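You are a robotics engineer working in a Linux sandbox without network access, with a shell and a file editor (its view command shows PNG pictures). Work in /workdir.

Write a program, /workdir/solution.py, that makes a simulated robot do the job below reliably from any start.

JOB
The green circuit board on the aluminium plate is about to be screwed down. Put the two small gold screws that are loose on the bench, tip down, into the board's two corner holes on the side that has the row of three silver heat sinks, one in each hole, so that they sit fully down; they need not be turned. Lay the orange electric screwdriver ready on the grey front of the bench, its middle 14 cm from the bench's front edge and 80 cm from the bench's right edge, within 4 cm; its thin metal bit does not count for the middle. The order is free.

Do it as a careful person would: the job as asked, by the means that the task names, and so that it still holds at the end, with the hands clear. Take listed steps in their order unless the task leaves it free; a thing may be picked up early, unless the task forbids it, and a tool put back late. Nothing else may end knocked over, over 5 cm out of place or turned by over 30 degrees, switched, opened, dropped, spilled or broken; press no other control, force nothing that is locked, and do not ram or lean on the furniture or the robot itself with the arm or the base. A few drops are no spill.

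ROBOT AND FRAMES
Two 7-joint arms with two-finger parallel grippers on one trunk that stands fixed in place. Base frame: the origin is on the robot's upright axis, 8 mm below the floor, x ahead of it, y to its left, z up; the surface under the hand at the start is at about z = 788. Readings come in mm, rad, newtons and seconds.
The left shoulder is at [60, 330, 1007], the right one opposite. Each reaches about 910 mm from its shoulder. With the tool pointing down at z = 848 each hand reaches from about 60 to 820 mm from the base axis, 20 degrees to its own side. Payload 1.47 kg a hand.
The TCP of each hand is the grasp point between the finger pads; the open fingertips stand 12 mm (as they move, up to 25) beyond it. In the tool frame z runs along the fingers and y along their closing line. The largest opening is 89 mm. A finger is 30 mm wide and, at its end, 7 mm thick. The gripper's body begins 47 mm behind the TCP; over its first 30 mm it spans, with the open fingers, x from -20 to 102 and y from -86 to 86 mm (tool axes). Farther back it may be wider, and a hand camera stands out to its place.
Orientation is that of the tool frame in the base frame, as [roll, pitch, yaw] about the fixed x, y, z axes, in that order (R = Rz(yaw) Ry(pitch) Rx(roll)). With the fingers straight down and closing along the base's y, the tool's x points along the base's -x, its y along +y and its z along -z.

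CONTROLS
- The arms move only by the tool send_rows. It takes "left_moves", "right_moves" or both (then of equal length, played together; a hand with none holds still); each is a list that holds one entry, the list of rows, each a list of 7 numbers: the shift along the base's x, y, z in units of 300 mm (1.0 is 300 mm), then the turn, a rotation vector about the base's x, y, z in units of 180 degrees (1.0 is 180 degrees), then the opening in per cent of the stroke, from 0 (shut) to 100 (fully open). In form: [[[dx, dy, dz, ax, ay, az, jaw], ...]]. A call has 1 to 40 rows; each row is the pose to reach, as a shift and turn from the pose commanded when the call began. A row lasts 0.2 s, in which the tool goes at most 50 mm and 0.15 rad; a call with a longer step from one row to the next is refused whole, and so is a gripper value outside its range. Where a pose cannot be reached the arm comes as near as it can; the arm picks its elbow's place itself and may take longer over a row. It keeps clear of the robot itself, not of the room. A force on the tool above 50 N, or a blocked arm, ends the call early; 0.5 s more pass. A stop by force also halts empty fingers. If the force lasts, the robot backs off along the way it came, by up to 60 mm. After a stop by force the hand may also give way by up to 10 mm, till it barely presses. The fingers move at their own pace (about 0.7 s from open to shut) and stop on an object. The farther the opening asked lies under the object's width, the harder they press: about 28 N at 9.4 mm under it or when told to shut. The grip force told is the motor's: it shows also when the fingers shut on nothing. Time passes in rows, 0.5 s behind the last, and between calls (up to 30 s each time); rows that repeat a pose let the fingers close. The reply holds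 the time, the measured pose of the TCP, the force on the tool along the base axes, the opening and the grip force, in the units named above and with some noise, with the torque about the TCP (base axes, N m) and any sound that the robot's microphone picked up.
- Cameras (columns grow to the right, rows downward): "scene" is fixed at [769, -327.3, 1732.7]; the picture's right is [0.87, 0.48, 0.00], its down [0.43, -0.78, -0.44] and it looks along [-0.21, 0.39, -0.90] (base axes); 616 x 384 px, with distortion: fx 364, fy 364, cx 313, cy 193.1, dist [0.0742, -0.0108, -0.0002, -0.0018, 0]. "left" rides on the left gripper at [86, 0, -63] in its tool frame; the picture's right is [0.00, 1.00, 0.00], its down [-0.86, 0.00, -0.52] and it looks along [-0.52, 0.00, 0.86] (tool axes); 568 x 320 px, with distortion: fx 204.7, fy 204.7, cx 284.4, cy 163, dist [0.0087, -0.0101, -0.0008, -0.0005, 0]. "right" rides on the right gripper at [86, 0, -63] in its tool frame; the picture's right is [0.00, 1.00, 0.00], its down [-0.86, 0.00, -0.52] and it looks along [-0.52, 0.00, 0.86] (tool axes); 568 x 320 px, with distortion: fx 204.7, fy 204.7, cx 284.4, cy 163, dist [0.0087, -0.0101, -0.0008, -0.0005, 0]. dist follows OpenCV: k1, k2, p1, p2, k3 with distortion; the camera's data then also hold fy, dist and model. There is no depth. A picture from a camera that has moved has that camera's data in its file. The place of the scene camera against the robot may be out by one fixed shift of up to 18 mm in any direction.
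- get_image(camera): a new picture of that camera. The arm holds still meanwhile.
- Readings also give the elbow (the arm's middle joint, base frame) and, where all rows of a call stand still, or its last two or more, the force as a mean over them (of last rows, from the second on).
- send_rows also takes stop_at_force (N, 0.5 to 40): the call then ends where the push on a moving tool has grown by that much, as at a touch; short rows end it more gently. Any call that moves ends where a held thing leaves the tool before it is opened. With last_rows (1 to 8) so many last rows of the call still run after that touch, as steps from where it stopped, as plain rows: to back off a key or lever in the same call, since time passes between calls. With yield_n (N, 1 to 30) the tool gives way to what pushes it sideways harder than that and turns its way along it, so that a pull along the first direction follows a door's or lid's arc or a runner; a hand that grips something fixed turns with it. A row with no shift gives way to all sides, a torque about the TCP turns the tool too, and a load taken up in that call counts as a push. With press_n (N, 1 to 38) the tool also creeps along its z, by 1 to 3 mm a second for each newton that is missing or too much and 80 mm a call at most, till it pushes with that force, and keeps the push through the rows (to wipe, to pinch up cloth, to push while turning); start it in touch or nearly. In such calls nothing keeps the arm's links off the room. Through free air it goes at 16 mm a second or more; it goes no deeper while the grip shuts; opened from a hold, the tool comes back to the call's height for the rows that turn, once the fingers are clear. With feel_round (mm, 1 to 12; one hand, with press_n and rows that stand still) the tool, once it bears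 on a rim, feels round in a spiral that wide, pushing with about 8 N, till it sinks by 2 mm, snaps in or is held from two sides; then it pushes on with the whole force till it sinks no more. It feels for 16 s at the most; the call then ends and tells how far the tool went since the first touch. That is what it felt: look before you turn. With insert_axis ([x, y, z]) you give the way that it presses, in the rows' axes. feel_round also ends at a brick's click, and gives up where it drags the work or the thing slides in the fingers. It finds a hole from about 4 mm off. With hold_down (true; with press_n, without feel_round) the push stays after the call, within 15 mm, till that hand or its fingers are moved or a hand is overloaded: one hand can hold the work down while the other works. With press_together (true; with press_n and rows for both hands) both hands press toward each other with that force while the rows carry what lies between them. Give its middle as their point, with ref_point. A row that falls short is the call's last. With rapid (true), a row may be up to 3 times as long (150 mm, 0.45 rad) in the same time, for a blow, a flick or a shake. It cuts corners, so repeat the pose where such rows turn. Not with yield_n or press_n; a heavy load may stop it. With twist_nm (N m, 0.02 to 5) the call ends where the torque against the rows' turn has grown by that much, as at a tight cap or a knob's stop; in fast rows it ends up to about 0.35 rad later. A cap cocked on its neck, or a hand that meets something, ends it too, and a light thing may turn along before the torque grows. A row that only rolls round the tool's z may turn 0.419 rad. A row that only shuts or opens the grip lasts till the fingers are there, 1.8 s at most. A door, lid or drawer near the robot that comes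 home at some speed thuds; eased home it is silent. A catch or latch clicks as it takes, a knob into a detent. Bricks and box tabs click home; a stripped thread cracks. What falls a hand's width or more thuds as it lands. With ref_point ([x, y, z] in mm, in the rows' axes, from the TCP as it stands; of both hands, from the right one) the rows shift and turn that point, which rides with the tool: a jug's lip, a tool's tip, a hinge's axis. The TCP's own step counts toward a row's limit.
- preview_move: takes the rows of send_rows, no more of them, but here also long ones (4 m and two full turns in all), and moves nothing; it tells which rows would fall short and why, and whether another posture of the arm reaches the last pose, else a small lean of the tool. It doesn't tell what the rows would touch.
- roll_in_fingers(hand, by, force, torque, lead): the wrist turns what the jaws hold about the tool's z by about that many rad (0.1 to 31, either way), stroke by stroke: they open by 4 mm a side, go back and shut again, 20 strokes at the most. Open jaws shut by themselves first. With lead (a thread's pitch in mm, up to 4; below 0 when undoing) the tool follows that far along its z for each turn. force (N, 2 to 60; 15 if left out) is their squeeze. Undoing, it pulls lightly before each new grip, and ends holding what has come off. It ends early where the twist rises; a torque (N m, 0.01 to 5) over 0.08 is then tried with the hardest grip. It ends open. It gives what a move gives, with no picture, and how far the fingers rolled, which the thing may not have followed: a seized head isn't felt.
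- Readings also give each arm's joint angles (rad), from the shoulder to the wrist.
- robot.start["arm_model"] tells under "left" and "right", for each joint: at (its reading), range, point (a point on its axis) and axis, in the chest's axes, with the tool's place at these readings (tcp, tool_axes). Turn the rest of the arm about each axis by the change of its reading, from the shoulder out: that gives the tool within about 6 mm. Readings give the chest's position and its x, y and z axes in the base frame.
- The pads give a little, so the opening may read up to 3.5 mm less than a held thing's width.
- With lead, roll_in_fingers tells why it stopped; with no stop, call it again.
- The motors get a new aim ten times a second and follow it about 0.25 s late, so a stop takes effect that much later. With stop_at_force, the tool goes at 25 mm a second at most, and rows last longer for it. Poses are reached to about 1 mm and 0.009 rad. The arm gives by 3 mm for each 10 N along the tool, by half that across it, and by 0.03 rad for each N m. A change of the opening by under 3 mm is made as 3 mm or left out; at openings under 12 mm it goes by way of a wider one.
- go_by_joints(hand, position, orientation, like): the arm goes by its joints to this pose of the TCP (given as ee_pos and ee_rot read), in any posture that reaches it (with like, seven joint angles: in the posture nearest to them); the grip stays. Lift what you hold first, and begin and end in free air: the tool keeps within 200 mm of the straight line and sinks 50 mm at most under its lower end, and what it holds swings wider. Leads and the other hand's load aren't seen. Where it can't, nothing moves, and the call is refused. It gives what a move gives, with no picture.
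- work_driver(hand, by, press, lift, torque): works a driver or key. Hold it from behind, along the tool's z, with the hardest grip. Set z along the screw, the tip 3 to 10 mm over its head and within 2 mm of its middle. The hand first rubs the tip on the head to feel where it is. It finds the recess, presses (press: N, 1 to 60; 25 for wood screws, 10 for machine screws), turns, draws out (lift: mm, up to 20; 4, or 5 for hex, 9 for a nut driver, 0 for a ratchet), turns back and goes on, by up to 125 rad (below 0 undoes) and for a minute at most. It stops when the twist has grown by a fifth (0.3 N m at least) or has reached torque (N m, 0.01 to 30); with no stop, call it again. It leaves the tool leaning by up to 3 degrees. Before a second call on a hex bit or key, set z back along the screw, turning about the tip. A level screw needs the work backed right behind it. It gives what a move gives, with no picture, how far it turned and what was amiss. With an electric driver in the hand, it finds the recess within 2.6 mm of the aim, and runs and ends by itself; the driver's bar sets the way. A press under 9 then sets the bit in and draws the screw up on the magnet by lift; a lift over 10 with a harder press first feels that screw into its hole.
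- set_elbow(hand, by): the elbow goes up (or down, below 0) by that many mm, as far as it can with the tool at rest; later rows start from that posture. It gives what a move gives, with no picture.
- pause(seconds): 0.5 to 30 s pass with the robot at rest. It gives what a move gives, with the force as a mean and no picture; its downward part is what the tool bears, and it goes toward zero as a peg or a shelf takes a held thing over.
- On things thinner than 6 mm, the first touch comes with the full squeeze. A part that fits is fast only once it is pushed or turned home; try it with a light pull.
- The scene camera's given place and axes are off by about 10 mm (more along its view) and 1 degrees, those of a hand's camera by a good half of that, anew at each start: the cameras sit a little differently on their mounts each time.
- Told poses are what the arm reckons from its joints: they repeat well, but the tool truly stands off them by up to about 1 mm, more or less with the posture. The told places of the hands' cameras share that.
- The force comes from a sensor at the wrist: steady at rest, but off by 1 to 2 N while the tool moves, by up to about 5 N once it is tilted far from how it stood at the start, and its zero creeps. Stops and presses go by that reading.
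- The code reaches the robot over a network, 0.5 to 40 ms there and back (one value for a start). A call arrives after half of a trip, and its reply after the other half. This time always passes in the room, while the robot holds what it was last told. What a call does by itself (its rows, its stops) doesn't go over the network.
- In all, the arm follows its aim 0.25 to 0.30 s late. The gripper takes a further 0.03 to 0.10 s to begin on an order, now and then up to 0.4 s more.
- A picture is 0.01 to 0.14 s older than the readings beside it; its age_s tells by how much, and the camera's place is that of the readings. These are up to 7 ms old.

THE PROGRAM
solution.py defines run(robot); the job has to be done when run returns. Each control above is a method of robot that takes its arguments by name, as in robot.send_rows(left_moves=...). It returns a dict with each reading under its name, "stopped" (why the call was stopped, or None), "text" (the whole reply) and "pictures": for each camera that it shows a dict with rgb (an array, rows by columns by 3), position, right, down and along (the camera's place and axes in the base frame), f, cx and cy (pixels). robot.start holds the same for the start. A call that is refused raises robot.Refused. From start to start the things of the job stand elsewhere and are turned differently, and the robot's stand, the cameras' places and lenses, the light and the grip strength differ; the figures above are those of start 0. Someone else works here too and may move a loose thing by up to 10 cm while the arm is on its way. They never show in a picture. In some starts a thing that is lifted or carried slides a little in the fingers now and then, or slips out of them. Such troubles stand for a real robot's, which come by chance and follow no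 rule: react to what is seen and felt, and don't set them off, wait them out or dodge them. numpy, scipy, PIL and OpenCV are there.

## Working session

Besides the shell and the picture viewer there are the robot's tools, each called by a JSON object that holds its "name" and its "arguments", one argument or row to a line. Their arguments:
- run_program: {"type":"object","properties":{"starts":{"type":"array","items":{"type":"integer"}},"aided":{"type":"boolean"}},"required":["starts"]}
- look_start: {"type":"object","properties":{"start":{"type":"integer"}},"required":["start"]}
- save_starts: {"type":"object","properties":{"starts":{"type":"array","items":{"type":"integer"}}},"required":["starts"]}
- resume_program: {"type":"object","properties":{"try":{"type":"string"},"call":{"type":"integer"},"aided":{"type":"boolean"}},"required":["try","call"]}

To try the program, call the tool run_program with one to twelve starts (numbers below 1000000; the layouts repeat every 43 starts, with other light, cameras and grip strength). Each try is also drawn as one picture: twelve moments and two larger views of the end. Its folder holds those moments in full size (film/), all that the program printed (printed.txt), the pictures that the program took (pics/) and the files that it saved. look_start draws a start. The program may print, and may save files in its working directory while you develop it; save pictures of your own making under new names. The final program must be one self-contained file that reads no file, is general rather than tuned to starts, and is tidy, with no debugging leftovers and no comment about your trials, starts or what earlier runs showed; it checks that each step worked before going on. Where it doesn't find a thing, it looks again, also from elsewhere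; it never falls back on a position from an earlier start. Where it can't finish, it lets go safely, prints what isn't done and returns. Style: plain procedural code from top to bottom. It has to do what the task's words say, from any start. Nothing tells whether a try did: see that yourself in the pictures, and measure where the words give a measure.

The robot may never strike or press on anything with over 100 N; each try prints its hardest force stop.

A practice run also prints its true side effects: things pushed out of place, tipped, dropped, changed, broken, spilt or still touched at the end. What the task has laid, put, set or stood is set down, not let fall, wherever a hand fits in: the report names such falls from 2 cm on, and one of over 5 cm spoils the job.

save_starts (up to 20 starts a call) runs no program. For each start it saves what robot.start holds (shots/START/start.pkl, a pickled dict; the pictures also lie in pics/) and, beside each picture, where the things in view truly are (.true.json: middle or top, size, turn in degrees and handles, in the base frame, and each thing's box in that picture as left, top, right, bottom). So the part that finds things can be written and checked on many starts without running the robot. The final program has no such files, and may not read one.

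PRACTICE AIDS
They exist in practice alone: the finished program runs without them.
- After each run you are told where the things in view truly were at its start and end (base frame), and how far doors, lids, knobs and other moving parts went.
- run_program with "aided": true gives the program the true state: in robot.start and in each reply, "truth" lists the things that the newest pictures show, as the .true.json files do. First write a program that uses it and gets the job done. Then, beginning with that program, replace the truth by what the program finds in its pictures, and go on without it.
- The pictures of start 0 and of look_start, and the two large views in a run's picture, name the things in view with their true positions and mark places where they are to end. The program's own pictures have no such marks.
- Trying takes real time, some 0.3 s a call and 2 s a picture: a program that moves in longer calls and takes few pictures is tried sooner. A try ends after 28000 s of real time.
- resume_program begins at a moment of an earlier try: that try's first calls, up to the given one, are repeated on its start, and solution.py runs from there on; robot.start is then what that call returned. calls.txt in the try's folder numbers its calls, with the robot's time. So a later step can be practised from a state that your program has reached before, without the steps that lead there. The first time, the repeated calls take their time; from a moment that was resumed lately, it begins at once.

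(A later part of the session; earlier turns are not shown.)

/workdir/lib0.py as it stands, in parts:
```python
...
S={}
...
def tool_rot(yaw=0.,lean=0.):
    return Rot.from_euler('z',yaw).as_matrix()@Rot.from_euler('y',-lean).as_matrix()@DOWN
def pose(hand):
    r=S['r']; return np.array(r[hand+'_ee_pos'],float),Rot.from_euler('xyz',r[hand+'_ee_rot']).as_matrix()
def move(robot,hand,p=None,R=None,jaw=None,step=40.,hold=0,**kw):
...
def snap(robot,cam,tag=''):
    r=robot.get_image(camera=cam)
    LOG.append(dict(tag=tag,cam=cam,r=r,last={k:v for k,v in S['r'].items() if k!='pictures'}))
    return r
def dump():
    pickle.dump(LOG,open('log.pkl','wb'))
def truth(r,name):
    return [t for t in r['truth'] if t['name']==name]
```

```bash
cd /workdir; cat > tmp/a.py <<'E'
import pickle,numpy as np,glob
np.set_printoptions(precision=3,suppress=True,linewidth=200)
D=pickle.load(open(sorted(glob.glob('runs/*/D.pkl'))[-1],'rb'))
p0=np.array([514,301,830])
last=None
for i,(n,c,p,r,q,t) in enumerate(D):
    p=np.array(p)
    if last is None or np.abs(p-last).max()>.15 and (n!='yield' or i%3==0): print(i,n,c.round(2),(p-p0).round(1),(p-p0-c).round(1),r,q if n=='plain' else '',round(t-D[i-1][5],1))
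    last=p
E
python3 tmp/a.py
```

```text
0 plain [0.25 0.   0.  ] [ 0.3 -0.2  0. ] [ 0.  -0.2  0. ] [3.136, 0.001, -2.997] [1.906, -0.726, -1.742, 2.211, -0.894, 1.007, -2.302] -197.4
3 plain [1. 0. 0.] [1.1 0.3 0. ] [0.1 0.3 0. ] [3.136, 0.001, -2.997] [1.908, -0.728, -1.745, 2.208, -0.894, 1.009, -2.304] 0.8
9 plain [2.5 0.  0. ] [ 2.4 -0.2 -0.2] [-0.1 -0.2 -0.2] [3.136, 0.001, -2.997] [1.915, -0.73, -1.749, 2.203, -0.894, 1.009, -2.304] 0.7
15 plain [2. 0. 0.] [ 1.5 -0.5  0. ] [-0.5 -0.5  0. ] [3.136, 0.001, -2.997] [1.911, -0.728, -1.745, 2.206, -0.894, 1.009, -2.302] 0.8
17 plain [1.5 0.  0. ] [1.  0.3 0. ] [-0.5  0.3  0. ] [3.136, 0.001, -2.997] [1.908, -0.728, -1.744, 2.208, -0.894, 1.007, -2.302] 0.8
21 plain [0.5 0.  0. ] [ 0.2 -0.2 -0.1] [-0.3 -0.2 -0.1] [3.136, 0.001, -2.997] [1.906, -0.728, -1.742, 2.211, -0.894, 1.007, -2.302] 0.8
25 plain [0.  0.5 0. ] [-0.2  0.5  0.2] [-0.2  0.   0.2] [3.136, 0.001, -2.997] [1.902, -0.726, -1.74, 2.213, -0.894, 1.007, -2.302] 0.8
31 plain [0. 2. 0.] [ 0.   1.9 -0.1] [ 0.  -0.1 -0.1] [3.136, 0.001, -2.995] [1.901, -0.728, -1.742, 2.213, -0.894, 1.007, -2.306] 0.8
32 plain [0.   2.25 0.  ] [-0.1  1.7 -0.1] [-0.1 -0.6 -0.1] [3.136, 0.001, -2.997] [1.901, -0.728, -1.74, 2.213, -0.894, 1.007, -2.306] 0.7
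42 plain [0.   1.25 0.  ] [0.7 1.  0. ] [ 0.7 -0.2  0. ] [3.136, 0.001, -2.997] [1.904, -0.728, -1.742, 2.21, -0.894, 1.007, -2.304] 0.8
44 plain [0.   0.75 0.  ] [-0.6  0.4  0.1] [-0.6 -0.4  0.1] [3.136, 0.001, -2.997] [1.902, -0.726, -1.74, 2.213, -0.894, 1.007, -2.302] 0.8
47 plain [0. 0. 0.] [ 0.  -0.4 -0.1] [ 0.  -0.4 -0.1] [3.136, 0.001, -2.997] [1.906, -0.728, -1.742, 2.211, -0.894, 1.007, -2.3] 0.7
51 plain [0. 0. 1.] [ 0.1 -0.3  1. ] [ 0.1 -0.3  0. ] [3.136, 0.001, -2.997] [1.904, -0.726, -1.738, 2.211, -0.892, 1.009, -2.302] 0.7
56 plain [0.   0.   2.25] [ 0.1 -0.3  2. ] [ 0.1 -0.3 -0.2] [3.136, 0.001, -2.997] [1.902, -0.726, -1.735, 2.211, -0.888, 1.011, -2.304] 0.8
65 plain [0.  0.  1.5] [ 0.1 -0.3  0.9] [ 0.1 -0.3 -0.6] [3.136, 0.001, -2.997] [1.904, -0.726, -1.738, 2.211, -0.892, 1.009, -2.302] 0.8
70 plain [0.   0.   0.25] [ 0.2 -0.3  0.1] [ 0.2 -0.3 -0.1] [3.136, 0.001, -2.997] [1.906, -0.728, -1.742, 2.211, -0.894, 1.007, -2.3] 0.7
75 stop [1. 0. 0.] [1.  0.1 0. ] [0.  0.1 0. ] [3.136, 0.001, -2.997]  0.8
80 stop [2.25 0.   0.  ] [ 2.1 -0.4  0. ] [-0.1 -0.4  0. ] [3.136, 0.001, -2.997]  0.8
88 stop [1.75 0.   0.  ] [ 1.   0.3 -0.1] [-0.8  0.3 -0.1] [3.136, 0.001, -2.997]  0.8
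93 stop [0.5 0.  0. ] [ 0.  -0.3 -0.1] [-0.5 -0.3 -0.1] [3.136, 0.001, -2.997]  0.7
97 stop [0.  0.5 0. ] [-0.3  0.7  0. ] [-0.3  0.2  0. ] [3.136, 0.001, -2.997]  0.7
102 stop [0.   1.75 0.  ] [ 0.6  1.2 -0.1] [ 0.6 -0.6 -0.1] [3.136, 0.001, -2.997]  0.8
103 stop [0. 2. 0.] [ 0.2  1.9 -0.1] [ 0.2 -0.1 -0.1] [3.136, 0.001, -2.997]  0.8
113 stop [0.  1.5 0. ] [0.4 1.1 0.1] [ 0.4 -0.4  0.1] [3.136, 0.001, -2.997]  0.8
115 stop [0. 1. 0.] [-0.3  0.6 -0.1] [-0.3 -0.4 -0.1] [3.136, 0.001, -2.997]  0.8
119 stop [0. 0. 0.] [ 0.3 -0.2 -0.1] [ 0.3 -0.2 -0.1] [3.136, 0.001, -2.997]  0.7
122 stop [0.   0.   0.75] [ 0.3 -0.2  0.9] [ 0.3 -0.2  0.1] [3.136, 0.001, -2.997]  0.8
127 stop [0. 0. 2.] [ 0.4 -0.2  2. ] [ 0.4 -0.2  0. ] [3.136, 0.001, -2.997]  0.7
128 stop [0.   0.   2.25] [0.4 0.  2. ] [ 0.4  0.  -0.2] [3.136, 0.001, -2.997]  0.8
137 stop [0.  0.  1.5] [ 0.3 -0.1  1. ] [ 0.3 -0.1 -0.5] [3.136, 0.001, -2.997]  0.8
142 stop [0.   0.   0.25] [ 0.2 -0.2 -0.2] [ 0.2 -0.2 -0.5] [3.136, 0.001, -2.997]  0.7
147 yield [1. 0. 0.] [1.  0.6 0. ] [0.  0.6 0. ] [3.136, 0.001, -2.997]  0.7
153 yield [2.5 0.  0. ] [ 2.6 -0.1 -0.1] [ 0.1 -0.1 -0.1] [3.136, 0.001, -2.997]  0.8
159 yield [2. 0. 0.] [ 1.4 -0.8  0. ] [-0.6 -0.8  0. ] [3.136, 0.001, -2.997]  0.8
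165 yield [0.5 0.  0. ] [ 0.2 -0.1 -0.1] [-0.3 -0.1 -0.1] [3.136, 0.001, -2.997]  0.8
186 yield [0.   1.25 0.  ] [0.6 1.  0. ] [ 0.6 -0.2  0. ] [3.136, 0.001, -2.997]  0.8
195 yield [0. 0. 1.] [ 0.2 -0.2  1.1] [ 0.2 -0.2  0.1] [3.136, 0.001, -2.997]  0.8
216 rand [ 0.55 -0.92 -1.84] [ 0.8 -1.2 -2.3] [ 0.3 -0.3 -0.5] [3.136, 0.001, -2.997]  0.8
217 rand [-1.93  1.25  1.65] [-1.9  1.3  1.5] [ 0.   0.  -0.2] [3.136, 0.001, -2.997]  0.8
218 rand [0.43 0.92 0.17] [0.3 1.4 0.2] [-0.1  0.5  0. ] [3.136, 0.001, -2.995]  0.8
219 rand [ 1.74  1.26 -1.99] [ 1.7  0.4 -2. ] [-0.  -0.9 -0. ] [3.136, 0.001, -2.997]  0.7
220 rand [ 1.43 -1.87  0.92] [ 1.4 -1.6  1. ] [-0.   0.3  0.1] [3.136, 0.001, -2.997]  0.8
221 rand [-1.3   1.45  0.17] [-1.4  1.2  0.2] [-0.1 -0.3  0. ] [3.136, 0.001, -2.997]  0.8
222 rand [-0.8  -0.31 -1.89] [-0.4 -0.2 -1.9] [ 0.4  0.1 -0. ] [3.136, 0.001, -2.997]  0.8
223 rand [-1.5   0.68  0.59] [-1.2  0.6  0.5] [ 0.3 -0.1 -0.1] [3.136, 0.001, -2.997]  0.7
224 rand [ 0.46 -0.47  1.99] [ 0.7 -0.5  2.4] [ 0.2 -0.   0.4] [3.136, 0.001, -2.997]  0.8
225 rand [1.92 0.74 0.6 ] [1.9 1.4 0.1] [-0.   0.7 -0.5] [3.136, 0.001, -2.997]  0.8
226 rand [ 0.75 -0.44 -1.46] [ 0.8 -0.7 -1.8] [ 0.  -0.3 -0.3] [3.136, 0.001, -2.997]  0.7
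227 rand [ 0.89  0.1  -0.76] [ 1.2  0.7 -0.9] [ 0.3  0.6 -0.1] [3.136, 0.001, -2.997]  0.8
228 rand [-0.06  1.56  1.74] [-0.5  1.2  1.7] [-0.4 -0.4 -0. ] [3.136, 0.001, -2.997]  1.0
229 rand [-0.57  0.29 -0.71] [-0.5  0.6 -0.7] [0.1 0.3 0. ] [3.136, 0.001, -2.997]  0.7
230 rand [ 0.38 -0.65 -0.43] [ 0.3 -0.2 -0.5] [-0.1  0.4 -0.1] [3.136, 0.001, -2.997]  0.8
231 rand [ 1.56 -1.09  0.49] [ 1.5 -0.5  0.4] [-0.1  0.6 -0.1] [3.136, 0.001, -2.997]  0.8
232 rand [-1.66  1.33  1.15] [-1.8  0.6  1.5] [-0.1 -0.7  0.4] [3.136, 0.001, -2.997]  0.7
233 rand [-1.04  1.51 -1.77] [-0.6  1.4 -1.7] [ 0.4 -0.1  0.1] [3.136, 0.001, -2.997]  0.8
234 rand [-0.66 -1.4  -0.2 ] [-0.7 -0.8 -0.4] [-0.   0.6 -0.2] [3.136, 0.001, -2.997]  0.8
235 rand [ 1.19 -1.08 -1.79] [ 1.1 -1.6 -1.8] [-0.1 -0.5 -0. ] [3.136, 0.001, -2.997]  0.8
237 rand [-0.66 -1.4  -0.2 ] [-0.7 -1.2 -0.3] [-0.   0.2 -0.1] [3.136, 0.001, -2.997]  0.8
238 rand [-1.04  1.51 -1.77] [-0.9  1.2 -1.6] [ 0.1 -0.3  0.2] [3.136, 0.001, -2.997]  0.8
239 rand [-1.66  1.33  1.15] [-1.9  0.9  0.5] [-0.2 -0.4 -0.6] [3.136, 0.001, -2.997]  0.8
240 rand [ 1.56 -1.09  0.49] [ 1.8 -0.9  0.2] [ 0.2  0.2 -0.3] [3.136, 0.001, -2.997]  0.7
241 rand [ 0.38 -0.65 -0.43] [ 0.8 -0.4 -0.5] [ 0.4  0.2 -0.1] [3.136, 0.001, -2.997]  0.8
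242 rand [-0.57  0.29 -0.71] [ 0.2  0.3 -0.6] [0.8 0.  0.1] [3.136, 0.001, -2.997]  0.8
243 rand [-0.06  1.56  1.74] [0.3 1.6 1.5] [ 0.4  0.  -0.2] [3.136, 0.001, -2.997]  0.8
244 rand [ 0.89  0.1  -0.76] [ 1.4 -0.3 -1. ] [ 0.5 -0.4 -0.2] [3.136, 0.001, -2.997]  0.7
245 rand [ 0.75 -0.44 -1.46] [ 0.5 -0.7 -2. ] [-0.3 -0.3 -0.5] [3.136, 0.001, -2.997]  0.8
246 rand [1.92 0.74 0.6 ] [2.  0.4 0.8] [ 0.1 -0.3  0.2] [3.138, 0.001, -2.997]  0.8
247 rand [ 0.46 -0.47  1.99] [ 0.4 -0.3  2. ] [-0.1  0.2  0. ] [3.136, 0.001, -2.997]  0.7
248 rand [-1.5   0.68  0.59] [-1.7  0.7  0.8] [-0.2  0.   0.2] [3.136, 0.001, -2.997]  0.8
249 rand [-0.8  -0.31 -1.89] [-1.   0.2 -2.7] [-0.2  0.5 -0.8] [3.136, 0.001, -2.995]  0.8
250 rand [-1.3   1.45  0.17] [-0.7  1.2 -0.3] [ 0.6 -0.3 -0.5] [3.136, 0.001, -2.997]  0.8
251 rand [ 1.43 -1.87  0.92] [ 1.1 -1.4  0.4] [-0.3  0.5 -0.5] [3.136, 0.001, -2.995]  0.7
252 rand [ 1.74  1.26 -1.99] [ 2.1  1.6 -1.7] [0.4 0.3 0.3] [3.136, 0.001, -2.997]  0.8
253 rand [0.43 0.92 0.17] [0.8 1.  0. ] [ 0.4  0.1 -0.2] [3.136, 0.001, -2.997]  0.8
254 rand [-1.93  1.25  1.65] [-1.9  0.9  1.5] [ 0.  -0.4 -0.2] [3.136, 0.001, -2.997]  0.8
255 rand [ 0.55 -0.92 -1.84] [ 0.7 -0.7 -2.1] [ 0.2  0.2 -0.3] [3.136, 0.001, -2.997]  0.7
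```

```bash
cd /workdir; cat >> lib0.py <<'E'
def rows(robot,hand,L,**kw):
    S['r']=r=robot.send_rows(**{hand+'_moves':[[[*map(float,np.array(d)/300),0,0,0,S[hand]] for d in L]]},**kw); return r
def hop(robot,hand,p,tol=(.3,.2,.3),n=12,h=4):
    errs=[]
    for i in range(n):
        e=p-pose(hand)[0]; errs.append(e.round(1).tolist())
        if np.all(np.abs(e)<tol): break
        d=.5*e
        rows(robot,hand,[d+[0,0,h],d])
    print('hop',len(errs),errs)
E
cat lib0.py vis0.py > solution.py; cat >> solution.py <<'E'
np.set_printoptions(precision=4,suppress=True,linewidth=200)
def st(tag):
    r=S['r'];t=truth(r,'board screw')[0]
    print(tag,r['left_ee_pos'],'w',r['left_width'],r['left_grasp_force'],'F',r['left_force'],t['centre'],t['tilt'],t['yaw'])
def run(robot):
    S.update(r=robot.start,left=100,right=100)
    R=tool_rot(0.15)
    move(robot,'left',[514,301,835],R,jaw=15)
    snap(robot,'left')
    for L in ([[0,0,4],[0,0,0]],[[0,0,10],[0,0,0]],[[0,0,3],[0,0,3],[0,0,3],[0,0,0]]):
        o=[]
        for i in range(8):
            rows(robot,'left',L); o.append(pose('left')[0]-[514,301,835])
        print(np.array(o).T.round(1))
    try:
        for dy,z in [(0,813.3),(-.5,813.3),(.5,813.3),(0,814),(0,814.7),(0,815.4),(.7,815.4),(0,816.1),(0,816.8)]:
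            p=np.array([513.5,300.7+dy,z])
            move(robot,'left',p+[0,0,3]); move(robot,'left',p)
            hop(robot,'left',p,tol=(.5,.21,.21))
            st('before')
            S['left']=0; rows(robot,'left',[[0,0,0]]*3); st('shut')
            rows(robot,'left',[[0,0,3]]); st('lift'); 
            S['r']=robot.pause(seconds=3); st('wait'); snap(robot,'left')
            rows(robot,'left',[[0,0,-2]])
            S['left']=15; rows(robot,'left',[[0,0,0]]*3); st('open')
    finally: dump()
E
```

```text
(no output)
```

{"name": "run_program", "arguments": {
  "starts": [0],
  "aided": true
}}

```text
start 0: the program crashed; ended at 75 s after 67 calls; force stops 0; side effects: none; picture: runs/005_start0/film.png
truly, at the start (base frame, mm): near left screw hole top [707.0, 196.0, 797.0], turned -94.0 degrees; near right screw hole top [704.0, 29.0, 797.0], turned -94.0 degrees; electric screwdriver middle [589.0, -227.0, 810.0], turned -95.0 degrees; grey bench front top [480.0, 275.0, 788.0], turned -94.0 degrees; direction switch middle [586.0, -223.0, 834.0], slid to 0.0 (shut 0.0, open 9.0); torque ring middle [596.0, -126.0, 810.0], turned to -0.0 degrees (shut -60.0, open 60.0); screwdriver bit middle [600.0, -85.0, 810.0], turned to -0.0 degrees (shut 0.0, open 360.0); screwdriver trigger middle [616.0, -183.0, 810.0], turned to -0.0 degrees (shut 0.0, open 6.0); air screwdriver bit middle [768.0, -116.0, 796.0], turned to 0.0 degrees (shut 0.0, open 360.0); aluminium chassis plate middle [797.0, 86.0, 835.0], turned -91.0 degrees
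truly, at the end (base frame, mm): near left screw hole top [707.0, 196.0, 797.0], turned -94.0 degrees; near right screw hole top [704.0, 29.0, 797.0], turned -94.0 degrees; electric screwdriver middle [589.0, -227.0, 810.0], turned -95.0 degrees; grey bench front top [480.0, 275.0, 788.0], turned -94.0 degrees; bright blue parts bin middle [683.0, 505.0, 811.0], turned -96.0 degrees; direction switch middle [586.0, -223.0, 834.0], slid to 0.0 (shut 0.0, open 9.0); torque ring middle [596.0, -126.0, 810.0], turned to -0.0 degrees (shut -60.0, open 60.0); screwdriver bit middle [600.0, -85.0, 810.0], turned to -0.0 degrees (shut 0.0, open 360.0); screwdriver trigger middle [616.0, -183.0, 810.0], turned to -0.0 degrees (shut 0.0, open 6.0); dark blue parts bin middle [757.0, 494.0, 808.0], turned -96.0 degrees; power board middle [778.0, 111.0, 827.0], turned -91.0 degrees; dark green screw box middle [837.0, 463.0, 814.0], turned -96.0 degrees; aluminium chassis plate middle [797.0, 86.0, 835.0], turned -91.0 degrees; air screwdriver bit middle [768.0, -116.0, 796.0], turned to 0.0 degrees (shut 0.0, open 360.0)
truly, parts that move: direction switch slides from 0 (shut) to 9 (open) mm: 0 at the start, 0 to 0 on the way, 0 at the end; torque ring turns from -60 (shut) to 60 (open) degrees: -0 at the start, -0 to -0 on the way, -0 at the end; screwdriver bit turns from 0 (shut) to 360 (open) degrees: -0 at the start, -0 to -0 on the way, -0 at the end; screwdriver trigger turns from 0 (shut) to 6 (open) degrees: -0 at the start, -0 to -0 on the way, -0 at the end; air screwdriver bit turns from 0 (shut) to 360 (open) degrees: 0 at the start, 0 to 0 on the way, 0 at the end
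   0.    -0.002] F [0.0, -0.1, 0.0] w 13.3 0.1 None []
hop 1 [[0.3, -0.1, 0.2]]
before [513.2, 300.3, 813.1] w 13.3 0.1 F [0.0, -0.1, 0.0] [522.0, 302.0, 786.0] 0 -94.0
shut [513.2, 300.3, 813.1] w 7.0 27.9 F [0.0, 0.0, 0.0] [522.0, 301.0, 786.0] 1 -95.0
lift [512.9, 300.4, 816.3] w 7.0 27.4 F [0.1, -0.1, -0.1] [522.0, 301.0, 790.0] 1 -95.0
wait [513.0, 300.4, 816.3] w 7.0 27.3 F [0.0, -0.1, -0.2] [522.0, 301.0, 789.0] 1 -95.0
open [513.6, 300.6, 814.1] w 13.3 0.0 F [0.1, 0.0, -0.1] [522.0, 301.0, 786.0] 0 -95.0
move left [513.5 301.2 816.3] err [ 0.1 -0.3 -0.2] [-0.    -0.     0.002] F [0.0, -0.1, 0.0] w 13.3 0.1 None []
move left [513.5 301.2 813.3] err [-0.3  0.7  0. ] [ 0.     0.    -0.002] F [-0.2, -0.3, -0.4] w 13.3 0.1 None []
hop 7 [[0.3, -0.7, 0.0], [0.3, -0.3, 0.1], [-0.1, 0.5, 0.2], [0.1, 0.8, -0.1], [0.3, -0.5, -0.1], [-0.1, 0.4, 0.3], [0.0, 0.1, 0.1]]
before [513.5, 301.1, 813.2] w 13.3 0.1 F [0.2, -0.1, 0.0] [522.0, 301.0, 786.0] 0 -95.0
shut [513.4, 301.1, 813.2] w 7.0 27.5 F [0.0, 0.0, 0.1] [522.0, 302.0, 786.0] 0 -95.0
lift [513.3, 301.3, 816.6] w 7.0 28.3 F [-0.1, -0.1, -0.1] [521.0, 302.0, 790.0] 0 -95.0
wait [513.3, 301.2, 816.5] w 7.0 28.3 F [0.0, 0.0, -0.2] [522.0, 302.0, 790.0] 0 -95.0
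open [513.3, 301.3, 814.5] w 13.3 0.1 F [-0.1, 0.0, -0.2] [522.0, 302.0, 786.0] 0 -95.0
move left [513.5 300.7 817. ] err [-0.1  0.5 -0.6] [0. 0. 0.] F [0.0, 0.0, -0.1] w 13.3 0.0 None []
move left [513.5 300.7 814. ] err [ 0.8 -0.4  0.3] [0. 0. 0.] F [0.2, 0.0, 0.0] w 13.3 0.0 None []
hop 3 [[-0.8, 0.4, -0.3], [-0.1, -0.3, -0.3], [0.0, 0.2, -0.2]]
before [513.5, 300.5, 814.2] w 13.3 0.1 F [0.0, 0.0, -0.2] [522.0, 302.0, 786.0] 0 -95.0
shut [513.9, 300.6, 817.0] w 0.0 22.3 F [-1.2, 1.5, 7.0] [521.0, 302.0, 786.0] 0 -104.0
lift [512.9, 300.2, 817.3] w 0.0 20.7 F [0.3, 0.2, 0.8] [521.0, 302.0, 786.0] 0 -104.0
wait [512.9, 300.1, 817.3] w 0.0 20.9 F [-0.1, -0.1, 0.4] [521.0, 302.0, 786.0] 0 -104.0
Traceback (most recent call last):
  File "solution.py", line 107, in run
    S['left']=15; rows(robot,'left',[[0,0,0]]*3); st('open')
                                                  ~~^^^^^^^^
  File "solution.py", line 85, in st
    r=S['r'];t=truth(r,'board screw')[0]
               ~~~~~~~~~~~~~~~~~~~~~~^^^
IndexError: list index out of range
```

```bash
cd /workdir; grep -v ^move runs/005_start0/printed.txt | head -60
```

```text
[[ 0.2 -0.3 -0.1 -0.1  0.2  0.2  0.1 -0.4]
 [ 0.3  0.   0.  -0.2 -0.1 -0.2 -0.4  0.4]
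 [ 0.6 -0.6  0.5  0.4  0.1  0.2  0.4  0.4]]
[[ 0.2  0.2 -0.2  0.   0.3  0.   0.   0. ]
 [ 0.  -0.5  0.  -0.4 -0.2  0.1  0.  -0.1]
 [ 0.4  0.  -0.3  0.1 -0.1 -0.3 -0.1  0.2]]
[[-0.1  0.  -0.1 -0.2 -0.2 -0.2 -0.2 -0.3]
 [ 0.   0.1  0.1  0.2  0.2  0.2  0.1  0.2]
 [-0.2 -0.2  0.   0.1  0.2  0.4  0.2  0.3]]
hop 2 [[-0.2, 0.3, 0.1], [-0.4, 0.0, -0.1]]
before [513.9, 300.7, 813.4] w 13.7 0.0 F [-0.2, -0.1, -0.2] [522.0, 302.0, 786.0] 0 -94.0
shut [513.9, 300.7, 813.4] w 7.0 28.1 F [-0.2, -0.1, -0.1] [522.0, 302.0, 786.0] 0 -95.0
lift [513.6, 301.0, 816.5] w 7.0 27.7 F [0.0, 0.1, 0.0] [522.0, 302.0, 790.0] 0 -95.0
wait [513.7, 301.0, 816.5] w 7.0 28.2 F [-0.1, 0.1, -0.1] [522.0, 302.0, 790.0] 0 -95.0
open [513.6, 300.6, 814.4] w 13.3 0.0 F [-0.1, 0.0, 0.0] [522.0, 302.0, 786.0] 0 -94.0
hop 1 [[0.3, -0.1, 0.2]]
before [513.2, 300.3, 813.1] w 13.3 0.1 F [0.0, -0.1, 0.0] [522.0, 302.0, 786.0] 0 -94.0
shut [513.2, 300.3, 813.1] w 7.0 27.9 F [0.0, 0.0, 0.0] [522.0, 301.0, 786.0] 1 -95.0
lift [512.9, 300.4, 816.3] w 7.0 27.4 F [0.1, -0.1, -0.1] [522.0, 301.0, 790.0] 1 -95.0
wait [513.0, 300.4, 816.3] w 7.0 27.3 F [0.0, -0.1, -0.2] [522.0, 301.0, 789.0] 1 -95.0
open [513.6, 300.6, 814.1] w 13.3 0.0 F [0.1, 0.0, -0.1] [522.0, 301.0, 786.0] 0 -95.0
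hop 7 [[0.3, -0.7, 0.0], [0.3, -0.3, 0.1], [-0.1, 0.5, 0.2], [0.1, 0.8, -0.1], [0.3, -0.5, -0.1], [-0.1, 0.4, 0.3], [0.0, 0.1, 0.1]]
before [513.5, 301.1, 813.2] w 13.3 0.1 F [0.2, -0.1, 0.0] [522.0, 301.0, 786.0] 0 -95.0
shut [513.4, 301.1, 813.2] w 7.0 27.5 F [0.0, 0.0, 0.1] [522.0, 302.0, 786.0] 0 -95.0
lift [513.3, 301.3, 816.6] w 7.0 28.3 F [-0.1, -0.1, -0.1] [521.0, 302.0, 790.0] 0 -95.0
wait [513.3, 301.2, 816.5] w 7.0 28.3 F [0.0, 0.0, -0.2] [522.0, 302.0, 790.0] 0 -95.0
open [513.3, 301.3, 814.5] w 13.3 0.1 F [-0.1, 0.0, -0.2] [522.0, 302.0, 786.0] 0 -95.0
hop 3 [[-0.8, 0.4, -0.3], [-0.1, -0.3, -0.3], [0.0, 0.2, -0.2]]
before [513.5, 300.5, 814.2] w 13.3 0.1 F [0.0, 0.0, -0.2] [522.0, 302.0, 786.0] 0 -95.0
shut [513.9, 300.6, 817.0] w 0.0 22.3 F [-1.2, 1.5, 7.0] [521.0, 302.0, 786.0] 0 -104.0
lift [512.9, 300.2, 817.3] w 0.0 20.7 F [0.3, 0.2, 0.8] [521.0, 302.0, 786.0] 0 -104.0
wait [512.9, 300.1, 817.3] w 0.0 20.9 F [-0.1, -0.1, 0.4] [521.0, 302.0, 786.0] 0 -104.0
Traceback (most recent call last):
  File "solution.py", line 107, in run
    S['left']=15; rows(robot,'left',[[0,0,0]]*3); st('open')
                                                  ~~^^^^^^^^
  File "solution.py", line 85, in st
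    r=S['r'];t=truth(r,'board screw')[0]
               ~~~~~~~~~~~~~~~~~~~~~~^^^
IndexError: list index out of range
```

```bash
cd /workdir; cat lib0.py vis0.py > solution.py; cat >> solution.py <<'E'
np.set_printoptions(precision=4,suppress=True,linewidth=200)
LIKE=[1.58,-.74,-.87,2.06,-.54,1.6,-2.3]
def joints(robot,hand,p,R):
    S['r']=r=robot.go_by_joints(hand=hand,position=list(map(float,p)),orientation=list(map(float,Rot.from_matrix(R).as_euler('xyz'))),like=LIKE)
    print('joints',hand,r[hand+'_ee_pos'],r[hand+'_joint angles'],r[hand+'_elbow'],r['stopped'],r['time'])
def run(robot):
    S.update(r=robot.start,left=100,right=100)
    hl=np.array(truth(robot.start,'near left screw hole')[0]['top']); hr=np.array(truth(robot.start,'near right screw hole')[0]['top'])
    o=np.array(truth(robot.start,'grey bench front')[0]['top'])
    d=hr-o; yaw=np.arctan2(d[1],d[0])-np.arctan2(-231,239); B=Rot.from_euler('z',yaw).as_matrix()
    s1=o+B@[40,30,3]; s2=o+B@[40,-140,3]
    dt=truth(robot.start,'electric screwdriver')[0]; drv=np.array(dt['centre'])
    mid=(hl+hr)/2
    try:
        joints(robot,'right',[330,-450,1060],tool_rot(-.6))
        joints(robot,'left',[330,450,1060],tool_rot(.6))
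        for hand,sg,s,h in (('left',1,s1,hl),('right',-1,s2,hr)):
            move(robot,hand,[480,100,1000],tool_rot(0,0)); snap(robot,hand,'survey')
            move(robot,hand,mid+[-20,sg*30,120],tool_rot(yaw,.35),jaw=15); snap(robot,hand,'board')
            move(robot,hand,h+[10,0,100],tool_rot(yaw,.35)); snap(robot,hand,'board')
            move(robot,hand,mid+[-60,sg*40,70],tool_rot(yaw,.25)); snap(robot,hand,'board')
            move(robot,hand,h+[-20,sg*30,50],tool_rot(yaw,.12)); snap(robot,hand,'board')
            print(S['r'][hand+'_joint angles'])
            R=tool_rot(sg*.9)
            move(robot,hand,s-R@[70,0,60],R,jaw=100); snap(robot,hand,'open')
            move(robot,hand,s-R@[30,0,50],R,jaw=15,hold=3); snap(robot,hand,'shut')
            move(robot,hand,s+[0,0,150],R,jaw=100)
            move(robot,hand,[330,sg*450,1060],tool_rot(sg*.6))
        move(robot,'right',[400,-650,1060],tool_rot(-.8)); snap(robot,'right','corner')
        move(robot,'right',[450,-280,1020],tool_rot(-.4)); snap(robot,'right','driver')
        R=tool_rot(np.radians(dt['yaw']))
        move(robot,'right',drv-R@[50,0,130],R); snap(robot,'right','driver'); print(S['r']['right_joint angles'])
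        move(robot,'right',drv-R@[10,0,60],R); snap(robot,'right','driver')
        print(robot.preview_move(right_moves=[[[.5,0,0,0,0,0,100],[1,0,0,0,0,0,100]]]))
    finally: dump()
E
```

```text
(no output)
```

{"name": "run_program", "arguments": {
  "starts": [0,1,2,3,4,5,6,7,8,9,10,11],
  "aided": true
}}

```text
start 0: the program ran to its end; ended at 49 s after 43 calls; force stops 0; side effects: none; picture: runs/006_start0/film.png
truly, at the start (base frame, mm): near left screw hole top [707.0, 196.0, 797.0], turned -94.0 degrees; near right screw hole top [704.0, 29.0, 797.0], turned -94.0 degrees; electric screwdriver middle [589.0, -227.0, 810.0], turned -95.0 degrees; grey bench front top [480.0, 275.0, 788.0], turned -94.0 degrees; direction switch middle [586.0, -223.0, 834.0], slid to 0.0 (shut 0.0, open 9.0); torque ring middle [596.0, -126.0, 810.0], turned to -0.0 degrees (shut -60.0, open 60.0); screwdriver bit middle [600.0, -85.0, 810.0], turned to -0.0 degrees (shut 0.0, open 360.0); screwdriver trigger middle [616.0, -183.0, 810.0], turned to -0.0 degrees (shut 0.0, open 6.0); air screwdriver bit middle [768.0, -116.0, 796.0], turned to 0.0 degrees (shut 0.0, open 360.0); aluminium chassis plate middle [797.0, 86.0, 835.0], turned -91.0 degrees
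truly, at the end (base frame, mm): board screw middle [522.0, 302.0, 786.0], turned -94.0 degrees; near left screw hole top [707.0, 196.0, 797.0], turned -94.0 degrees; near right screw hole top [704.0, 29.0, 797.0], turned -94.0 degrees; electric screwdriver middle [589.0, -227.0, 810.0], turned -95.0 degrees; grey bench front top [480.0, 275.0, 788.0], turned -94.0 degrees; direction switch middle [586.0, -223.0, 834.0], slid to 0.0 (shut 0.0, open 9.0); screwdriver trigger middle [616.0, -183.0, 810.0], turned to -0.0 degrees (shut 0.0, open 6.0); torque ring middle [596.0, -126.0, 810.0], turned to -0.0 degrees (shut -60.0, open 60.0); screwdriver bit middle [600.0, -85.0, 810.0], turned to -0.0 degrees (shut 0.0, open 360.0); air screwdriver bit middle [768.0, -116.0, 796.0], turned to 0.0 degrees (shut 0.0, open 360.0); small panel lug middle [836.0, -213.0, 790.0], turned -175.0 degrees; air screwdriver middle [866.0, -118.0, 796.0], turned -2.0 degrees; sensor lead middle [846.0, -80.0, 803.0]; sensor lead middle [846.0, -77.0, 803.0]; air screwdriver lever middle [882.0, -119.0, 810.0], turned to -0.0 degrees (shut 0.0, open 6.0); wired front panel middle [881.0, -371.0, 804.0], turned -81.0 degrees
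truly, parts that move: direction switch slides from 0 (shut) to 9 (open) mm: 0 at the start, 0 to 0 on the way, 0 at the end; torque ring turns from -60 (shut) to 60 (open) degrees: -0 at the start, -0 to -0 on the way, -0 at the end; screwdriver bit turns from 0 (shut) to 360 (open) degrees: -0 at the start, -0 to -0 on the way, -0 at the end; screwdriver trigger turns from 0 (shut) to 6 (open) degrees: -0 at the start, -0 to -0 on the way, -0 at the end; air screwdriver bit turns from 0 (shut) to 360 (open) degrees: 0 at the start, 0 to 0 on the way, 0 at the end; air screwdriver lever turns from 0 (shut) to 6 (open) degrees: -0 at the start, -0 to -0 on the way, -0 at the end
': 0, 'foot_top_z': [780.0, 793.0]}, {'name': 'near left screw hole', 'top': [707.0, 196.0, 797.0], 'size': [5.0, 5.0], 'yaw': -94.0}, {'name': 'near right screw hole', 'top': [704.0, 29.0, 797.0], 'size': [5.0, 5.0], 'yaw': -94.0}, {'name': 'electric screwdriver', 'centre': [589.0, -227.0, 810.0], 'size': [240.0, 50.0, 44.0], 'yaw': -95.0, 'tilt': 0, 'foot_top_z': [788.0, 832.0]}, {'name': 'grey bench front', 'top': [480.0, 275.0, 788.0], 'size': [800.0, 240.0], 'yaw': -94.0}, {'name': 'direction switch', 'centre': [586.0, -223.0, 834.0], 'handles': [[586.0, -223.0, 836.0]], 'moves': 'slides', 'axis': [-0.1, -1.0, 0.0], 'now': 0.0, 'shut_open': [0.0, 9.0]}, {'name': 'screwdriver trigger', 'centre': [616.0, -183.0, 810.0], 'handles': [[619.0, -166.0, 810.0]], 'moves': 'turns', 'axis': [0.0, 0.0, 1.0], 'pivot': [612.0, -208.0, 810.0], 'now': -0.0, 'shut_open': [0.0, 6.0]}, {'name': 'torque ring', 'centre': [596.0, -126.0, 810.0], 'handles': [[596.0, -126.0, 810.0]], 'moves': 'turns', 'axis': [-0.1, -1.0, 0.0], 'pivot': [596.0, -126.0, 810.0], 'now': -0.0, 'shut_open': [-60.0, 60.0]}, {'name': 'screwdriver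 bit', 'centre': [600.0, -85.0, 810.0], 'moves': 'turns', 'axis': [0.1, 1.0, 0.0], 'pivot': [599.0, -92.0, 810.0], 'now': -0.0, 'shut_open': [0.0, 360.0]}, {'name': 'air screwdriver bit', 'centre': [768.0, -116.0, 796.0], 'moves': 'turns', 'axis': [-1.0, 0.03, 0.0], 'pivot': [779.0, -116.0, 796.0], 'now': 0.0, 'shut_open': [0.0, 360.0]}, {'name': 'small panel lug', 'centre': [836.0, -213.0, 790.0], 'size': [27.0, 10.0, 5.0], 'yaw': -175.0, 'tilt': 1, 'foot_top_z': [787.0, 793.0]}, {'name': 'air screwdriver', 'centre': [866.0, -118.0, 796.0], 'size': [158.0, 17.0, 17.0], 'yaw': -2.0, 'tilt': 0, 'foot_top_z': [788.0, 804.0]}, {'name': 'sensor lead', 'centre': [846.0, -80.0, 803.0], 'corners': [[895.0, -82.0, 802.0], [799.0, -63.0, 807.0], [799.0, -63.0, 807.0], [895.0, -82.0, 802.0]], 'top_z': 807.0}, {'name': 'sensor lead', 'centre': [846.0, -77.0, 803.0], 'corners': [[895.0, -79.0, 802.0], [799.0, -59.0, 807.0], [799.0, -59.0, 807.0], [895.0, -79.0, 802.0]], 'top_z': 807.0}, {'name': 'air screwdriver lever', 'centre': [882.0, -119.0, 810.0], 'handles': [[869.0, -118.0, 810.0]], 'moves': 'turns', 'axis': [-0.03, -1.0, 0.0], 'pivot': [899.0, -119.0, 808.0], 'now': -0.0, 'shut_open': [0.0, 6.0]}, {'name': 'wired front panel', 'centre': [881.0, -371.0, 804.0], 'size': [210.0, 98.0, 33.0], 'yaw': -81.0, 'tilt': 0, 'foot_top_z': [787.0, 820.0]}], 'pictures': {}}

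start 1: the program ran to its end; ended at 46 s after 43 calls; force stops 0; side effects: none; picture: runs/006_start1/film.png
truly, at the start (base frame, mm): board screw middle [462.0, 110.0, 787.0], turned -97.0 degrees; near left screw hole top [643.0, -4.0, 798.0], turned -97.0 degrees; board screw middle [443.0, -59.0, 787.0], turned -97.0 degrees; near right screw hole top [632.0, -171.0, 798.0], turned -97.0 degrees; electric screwdriver middle [503.0, -321.0, 810.0], turned -87.0 degrees; grey bench front top [419.0, 84.0, 788.0], turned -97.0 degrees; direction switch middle [500.0, -317.0, 834.0], slid to 0.0 (shut 0.0, open 9.0); screwdriver trigger middle [523.0, -273.0, 810.0], turned to -0.0 degrees (shut 0.0, open 6.0); torque ring middle [494.0, -220.0, 810.0], turned to -0.0 degrees (shut -60.0, open 60.0); screwdriver bit middle [492.0, -179.0, 810.0], turned to -0.0 degrees (shut 0.0, open 360.0); air screwdriver bit middle [689.0, -318.0, 797.0], turned to 0.0 degrees (shut 0.0, open 360.0); aluminium chassis plate middle [727.0, -118.0, 836.0], turned -94.0 degrees; thermistor wire middle [774.0, -206.0, 844.0]; coiled air hose middle [824.0, -438.0, 1048.0]; sensor lead middle [768.0, -287.0, 804.0]; sensor lead middle [769.0, -283.0, 804.0]
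truly, at the end (base frame, mm): board screw middle [462.0, 110.0, 787.0], turned -97.0 degrees; near left screw hole top [643.0, -4.0, 798.0], turned -97.0 degrees; near right screw hole top [632.0, -171.0, 798.0], turned -97.0 degrees; electric screwdriver middle [503.0, -321.0, 810.0], turned -87.0 degrees; grey bench front top [419.0, 84.0, 788.0], turned -97.0 degrees; direction switch middle [500.0, -317.0, 834.0], slid to 0.0 (shut 0.0, open 9.0); screwdriver trigger middle [523.0, -273.0, 810.0], turned to -0.0 degrees (shut 0.0, open 6.0); torque ring middle [494.0, -220.0, 810.0], turned to -0.0 degrees (shut -60.0, open 60.0); screwdriver bit middle [492.0, -179.0, 810.0], turned to -0.0 degrees (shut 0.0, open 360.0); air screwdriver bit middle [689.0, -318.0, 797.0], turned to 0.0 degrees (shut 0.0, open 360.0); aluminium chassis plate middle [727.0, -118.0, 836.0], turned -94.0 degrees; sensor lead middle [769.0, -283.0, 804.0]; small panel lug middle [753.0, -418.0, 791.0], turned -177.0 degrees; air screwdriver middle [787.0, -326.0, 797.0], turned -4.0 degrees; thermistor wire middle [774.0, -206.0, 844.0]; air screwdriver lever middle [803.0, -327.0, 810.0], turned to -0.0 degrees (shut 0.0, open 6.0)
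truly, parts that move: direction switch slides from 0 (shut) to 9 (open) mm: 0 at the start, 0 to 0 on the way, 0 at the end; screwdriver trigger turns from 0 (shut) to 6 (open) degrees: -0 at the start, -0 to -0 on the way, -0 at the end; torque ring turns from -60 (shut) to 60 (open) degrees: -0 at the start, -0 to -0 on the way, -0 at the end; screwdriver bit turns from 0 (shut) to 360 (open) degrees: -0 at the start, -0 to -0 on the way, -0 at the end; air screwdriver bit turns from 0 (shut) to 360 (open) degrees: 0 at the start, 0 to 0 on the way, 0 at the end; air screwdriver lever turns from 0 (shut) to 6 (open) degrees: -0 at the start, -0 to -0 on the way, -0 at the end
0, 793.0]}, {'name': 'near left screw hole', 'top': [643.0, -4.0, 798.0], 'size': [5.0, 5.0], 'yaw': -97.0}, {'name': 'near right screw hole', 'top': [632.0, -171.0, 798.0], 'size': [5.0, 5.0], 'yaw': -97.0}, {'name': 'electric screwdriver', 'centre': [503.0, -321.0, 810.0], 'size': [240.0, 50.0, 44.0], 'yaw': -87.0, 'tilt': 0, 'foot_top_z': [788.0, 832.0]}, {'name': 'grey bench front', 'top': [419.0, 84.0, 788.0], 'size': [800.0, 240.0], 'yaw': -97.0}, {'name': 'direction switch', 'centre': [500.0, -317.0, 834.0], 'handles': [[500.0, -317.0, 837.0]], 'moves': 'slides', 'axis': [0.05, -1.0, 0.0], 'now': 0.0, 'shut_open': [0.0, 9.0]}, {'name': 'screwdriver trigger', 'centre': [523.0, -273.0, 810.0], 'handles': [[524.0, -255.0, 810.0]], 'moves': 'turns', 'axis': [0.0, 0.0, 1.0], 'pivot': [523.0, -299.0, 810.0], 'now': -0.0, 'shut_open': [0.0, 6.0]}, {'name': 'torque ring', 'centre': [494.0, -220.0, 810.0], 'handles': [[494.0, -220.0, 810.0]], 'moves': 'turns', 'axis': [0.05, -1.0, 0.0], 'pivot': [494.0, -220.0, 810.0], 'now': -0.0, 'shut_open': [-60.0, 60.0]}, {'name': 'screwdriver bit', 'centre':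 [492.0, -179.0, 810.0], 'moves': 'turns', 'axis': [-0.05, 1.0, 0.0], 'pivot': [493.0, -185.0, 810.0], 'now': -0.0, 'shut_open': [0.0, 360.0]}, {'name': 'air screwdriver bit', 'centre': [689.0, -318.0, 797.0], 'moves': 'turns', 'axis': [-1.0, 0.07, 0.0], 'pivot': [700.0, -319.0, 797.0], 'now': 0.0, 'shut_open': [0.0, 360.0]}, {'name': 'aluminium chassis plate', 'centre': [727.0, -118.0, 836.0], 'size': [381.0, 236.0, 95.0], 'yaw': -94.0, 'tilt': 0, 'foot_top_z': [788.0, 883.0]}, {'name': 'sensor lead', 'centre': [769.0, -283.0, 804.0], 'corners': [[818.0, -287.0, 803.0], [723.0, -264.0, 808.0], [723.0, -264.0, 808.0], [818.0, -287.0, 803.0]], 'top_z': 808.0}, {'name': 'small panel lug', 'centre': [753.0, -418.0, 791.0], 'size': [27.0, 10.0, 5.0], 'yaw': -177.0, 'tilt': 1, 'foot_top_z': [788.0, 793.0]}, {'name': 'air screwdriver', 'centre': [787.0, -326.0, 797.0], 'size': [158.0, 17.0, 17.0], 'yaw': -4.0, 'tilt': 0, 'foot_top_z': [788.0, 805.0]}, {'name': 'thermistor wire', 'centre': [774.0, -206.0, 844.0], 'corners': [[790.0, -226.0, 847.0], [760.0, -165.0, 832.0], [760.0, -165.0, 832.0], [767.0, -229.0, 824.0]], 'top_z': 858.0}, {'name': 'air screwdriver lever', 'centre': [803.0, -327.0, 810.0], 'handles': [[790.0, -326.0, 811.0]], 'moves': 'turns', 'axis': [-0.07, -1.0, 0.0], 'pivot': [820.0, -328.0, 809.0], 'now': -0.0, 'shut_open': [0.0, 6.0]}], 'pictures': {}}

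start 2: the program ran to its end; ended at 45 s after 43 calls; force stops 0; side effects: none; picture: runs/006_start2/film.png
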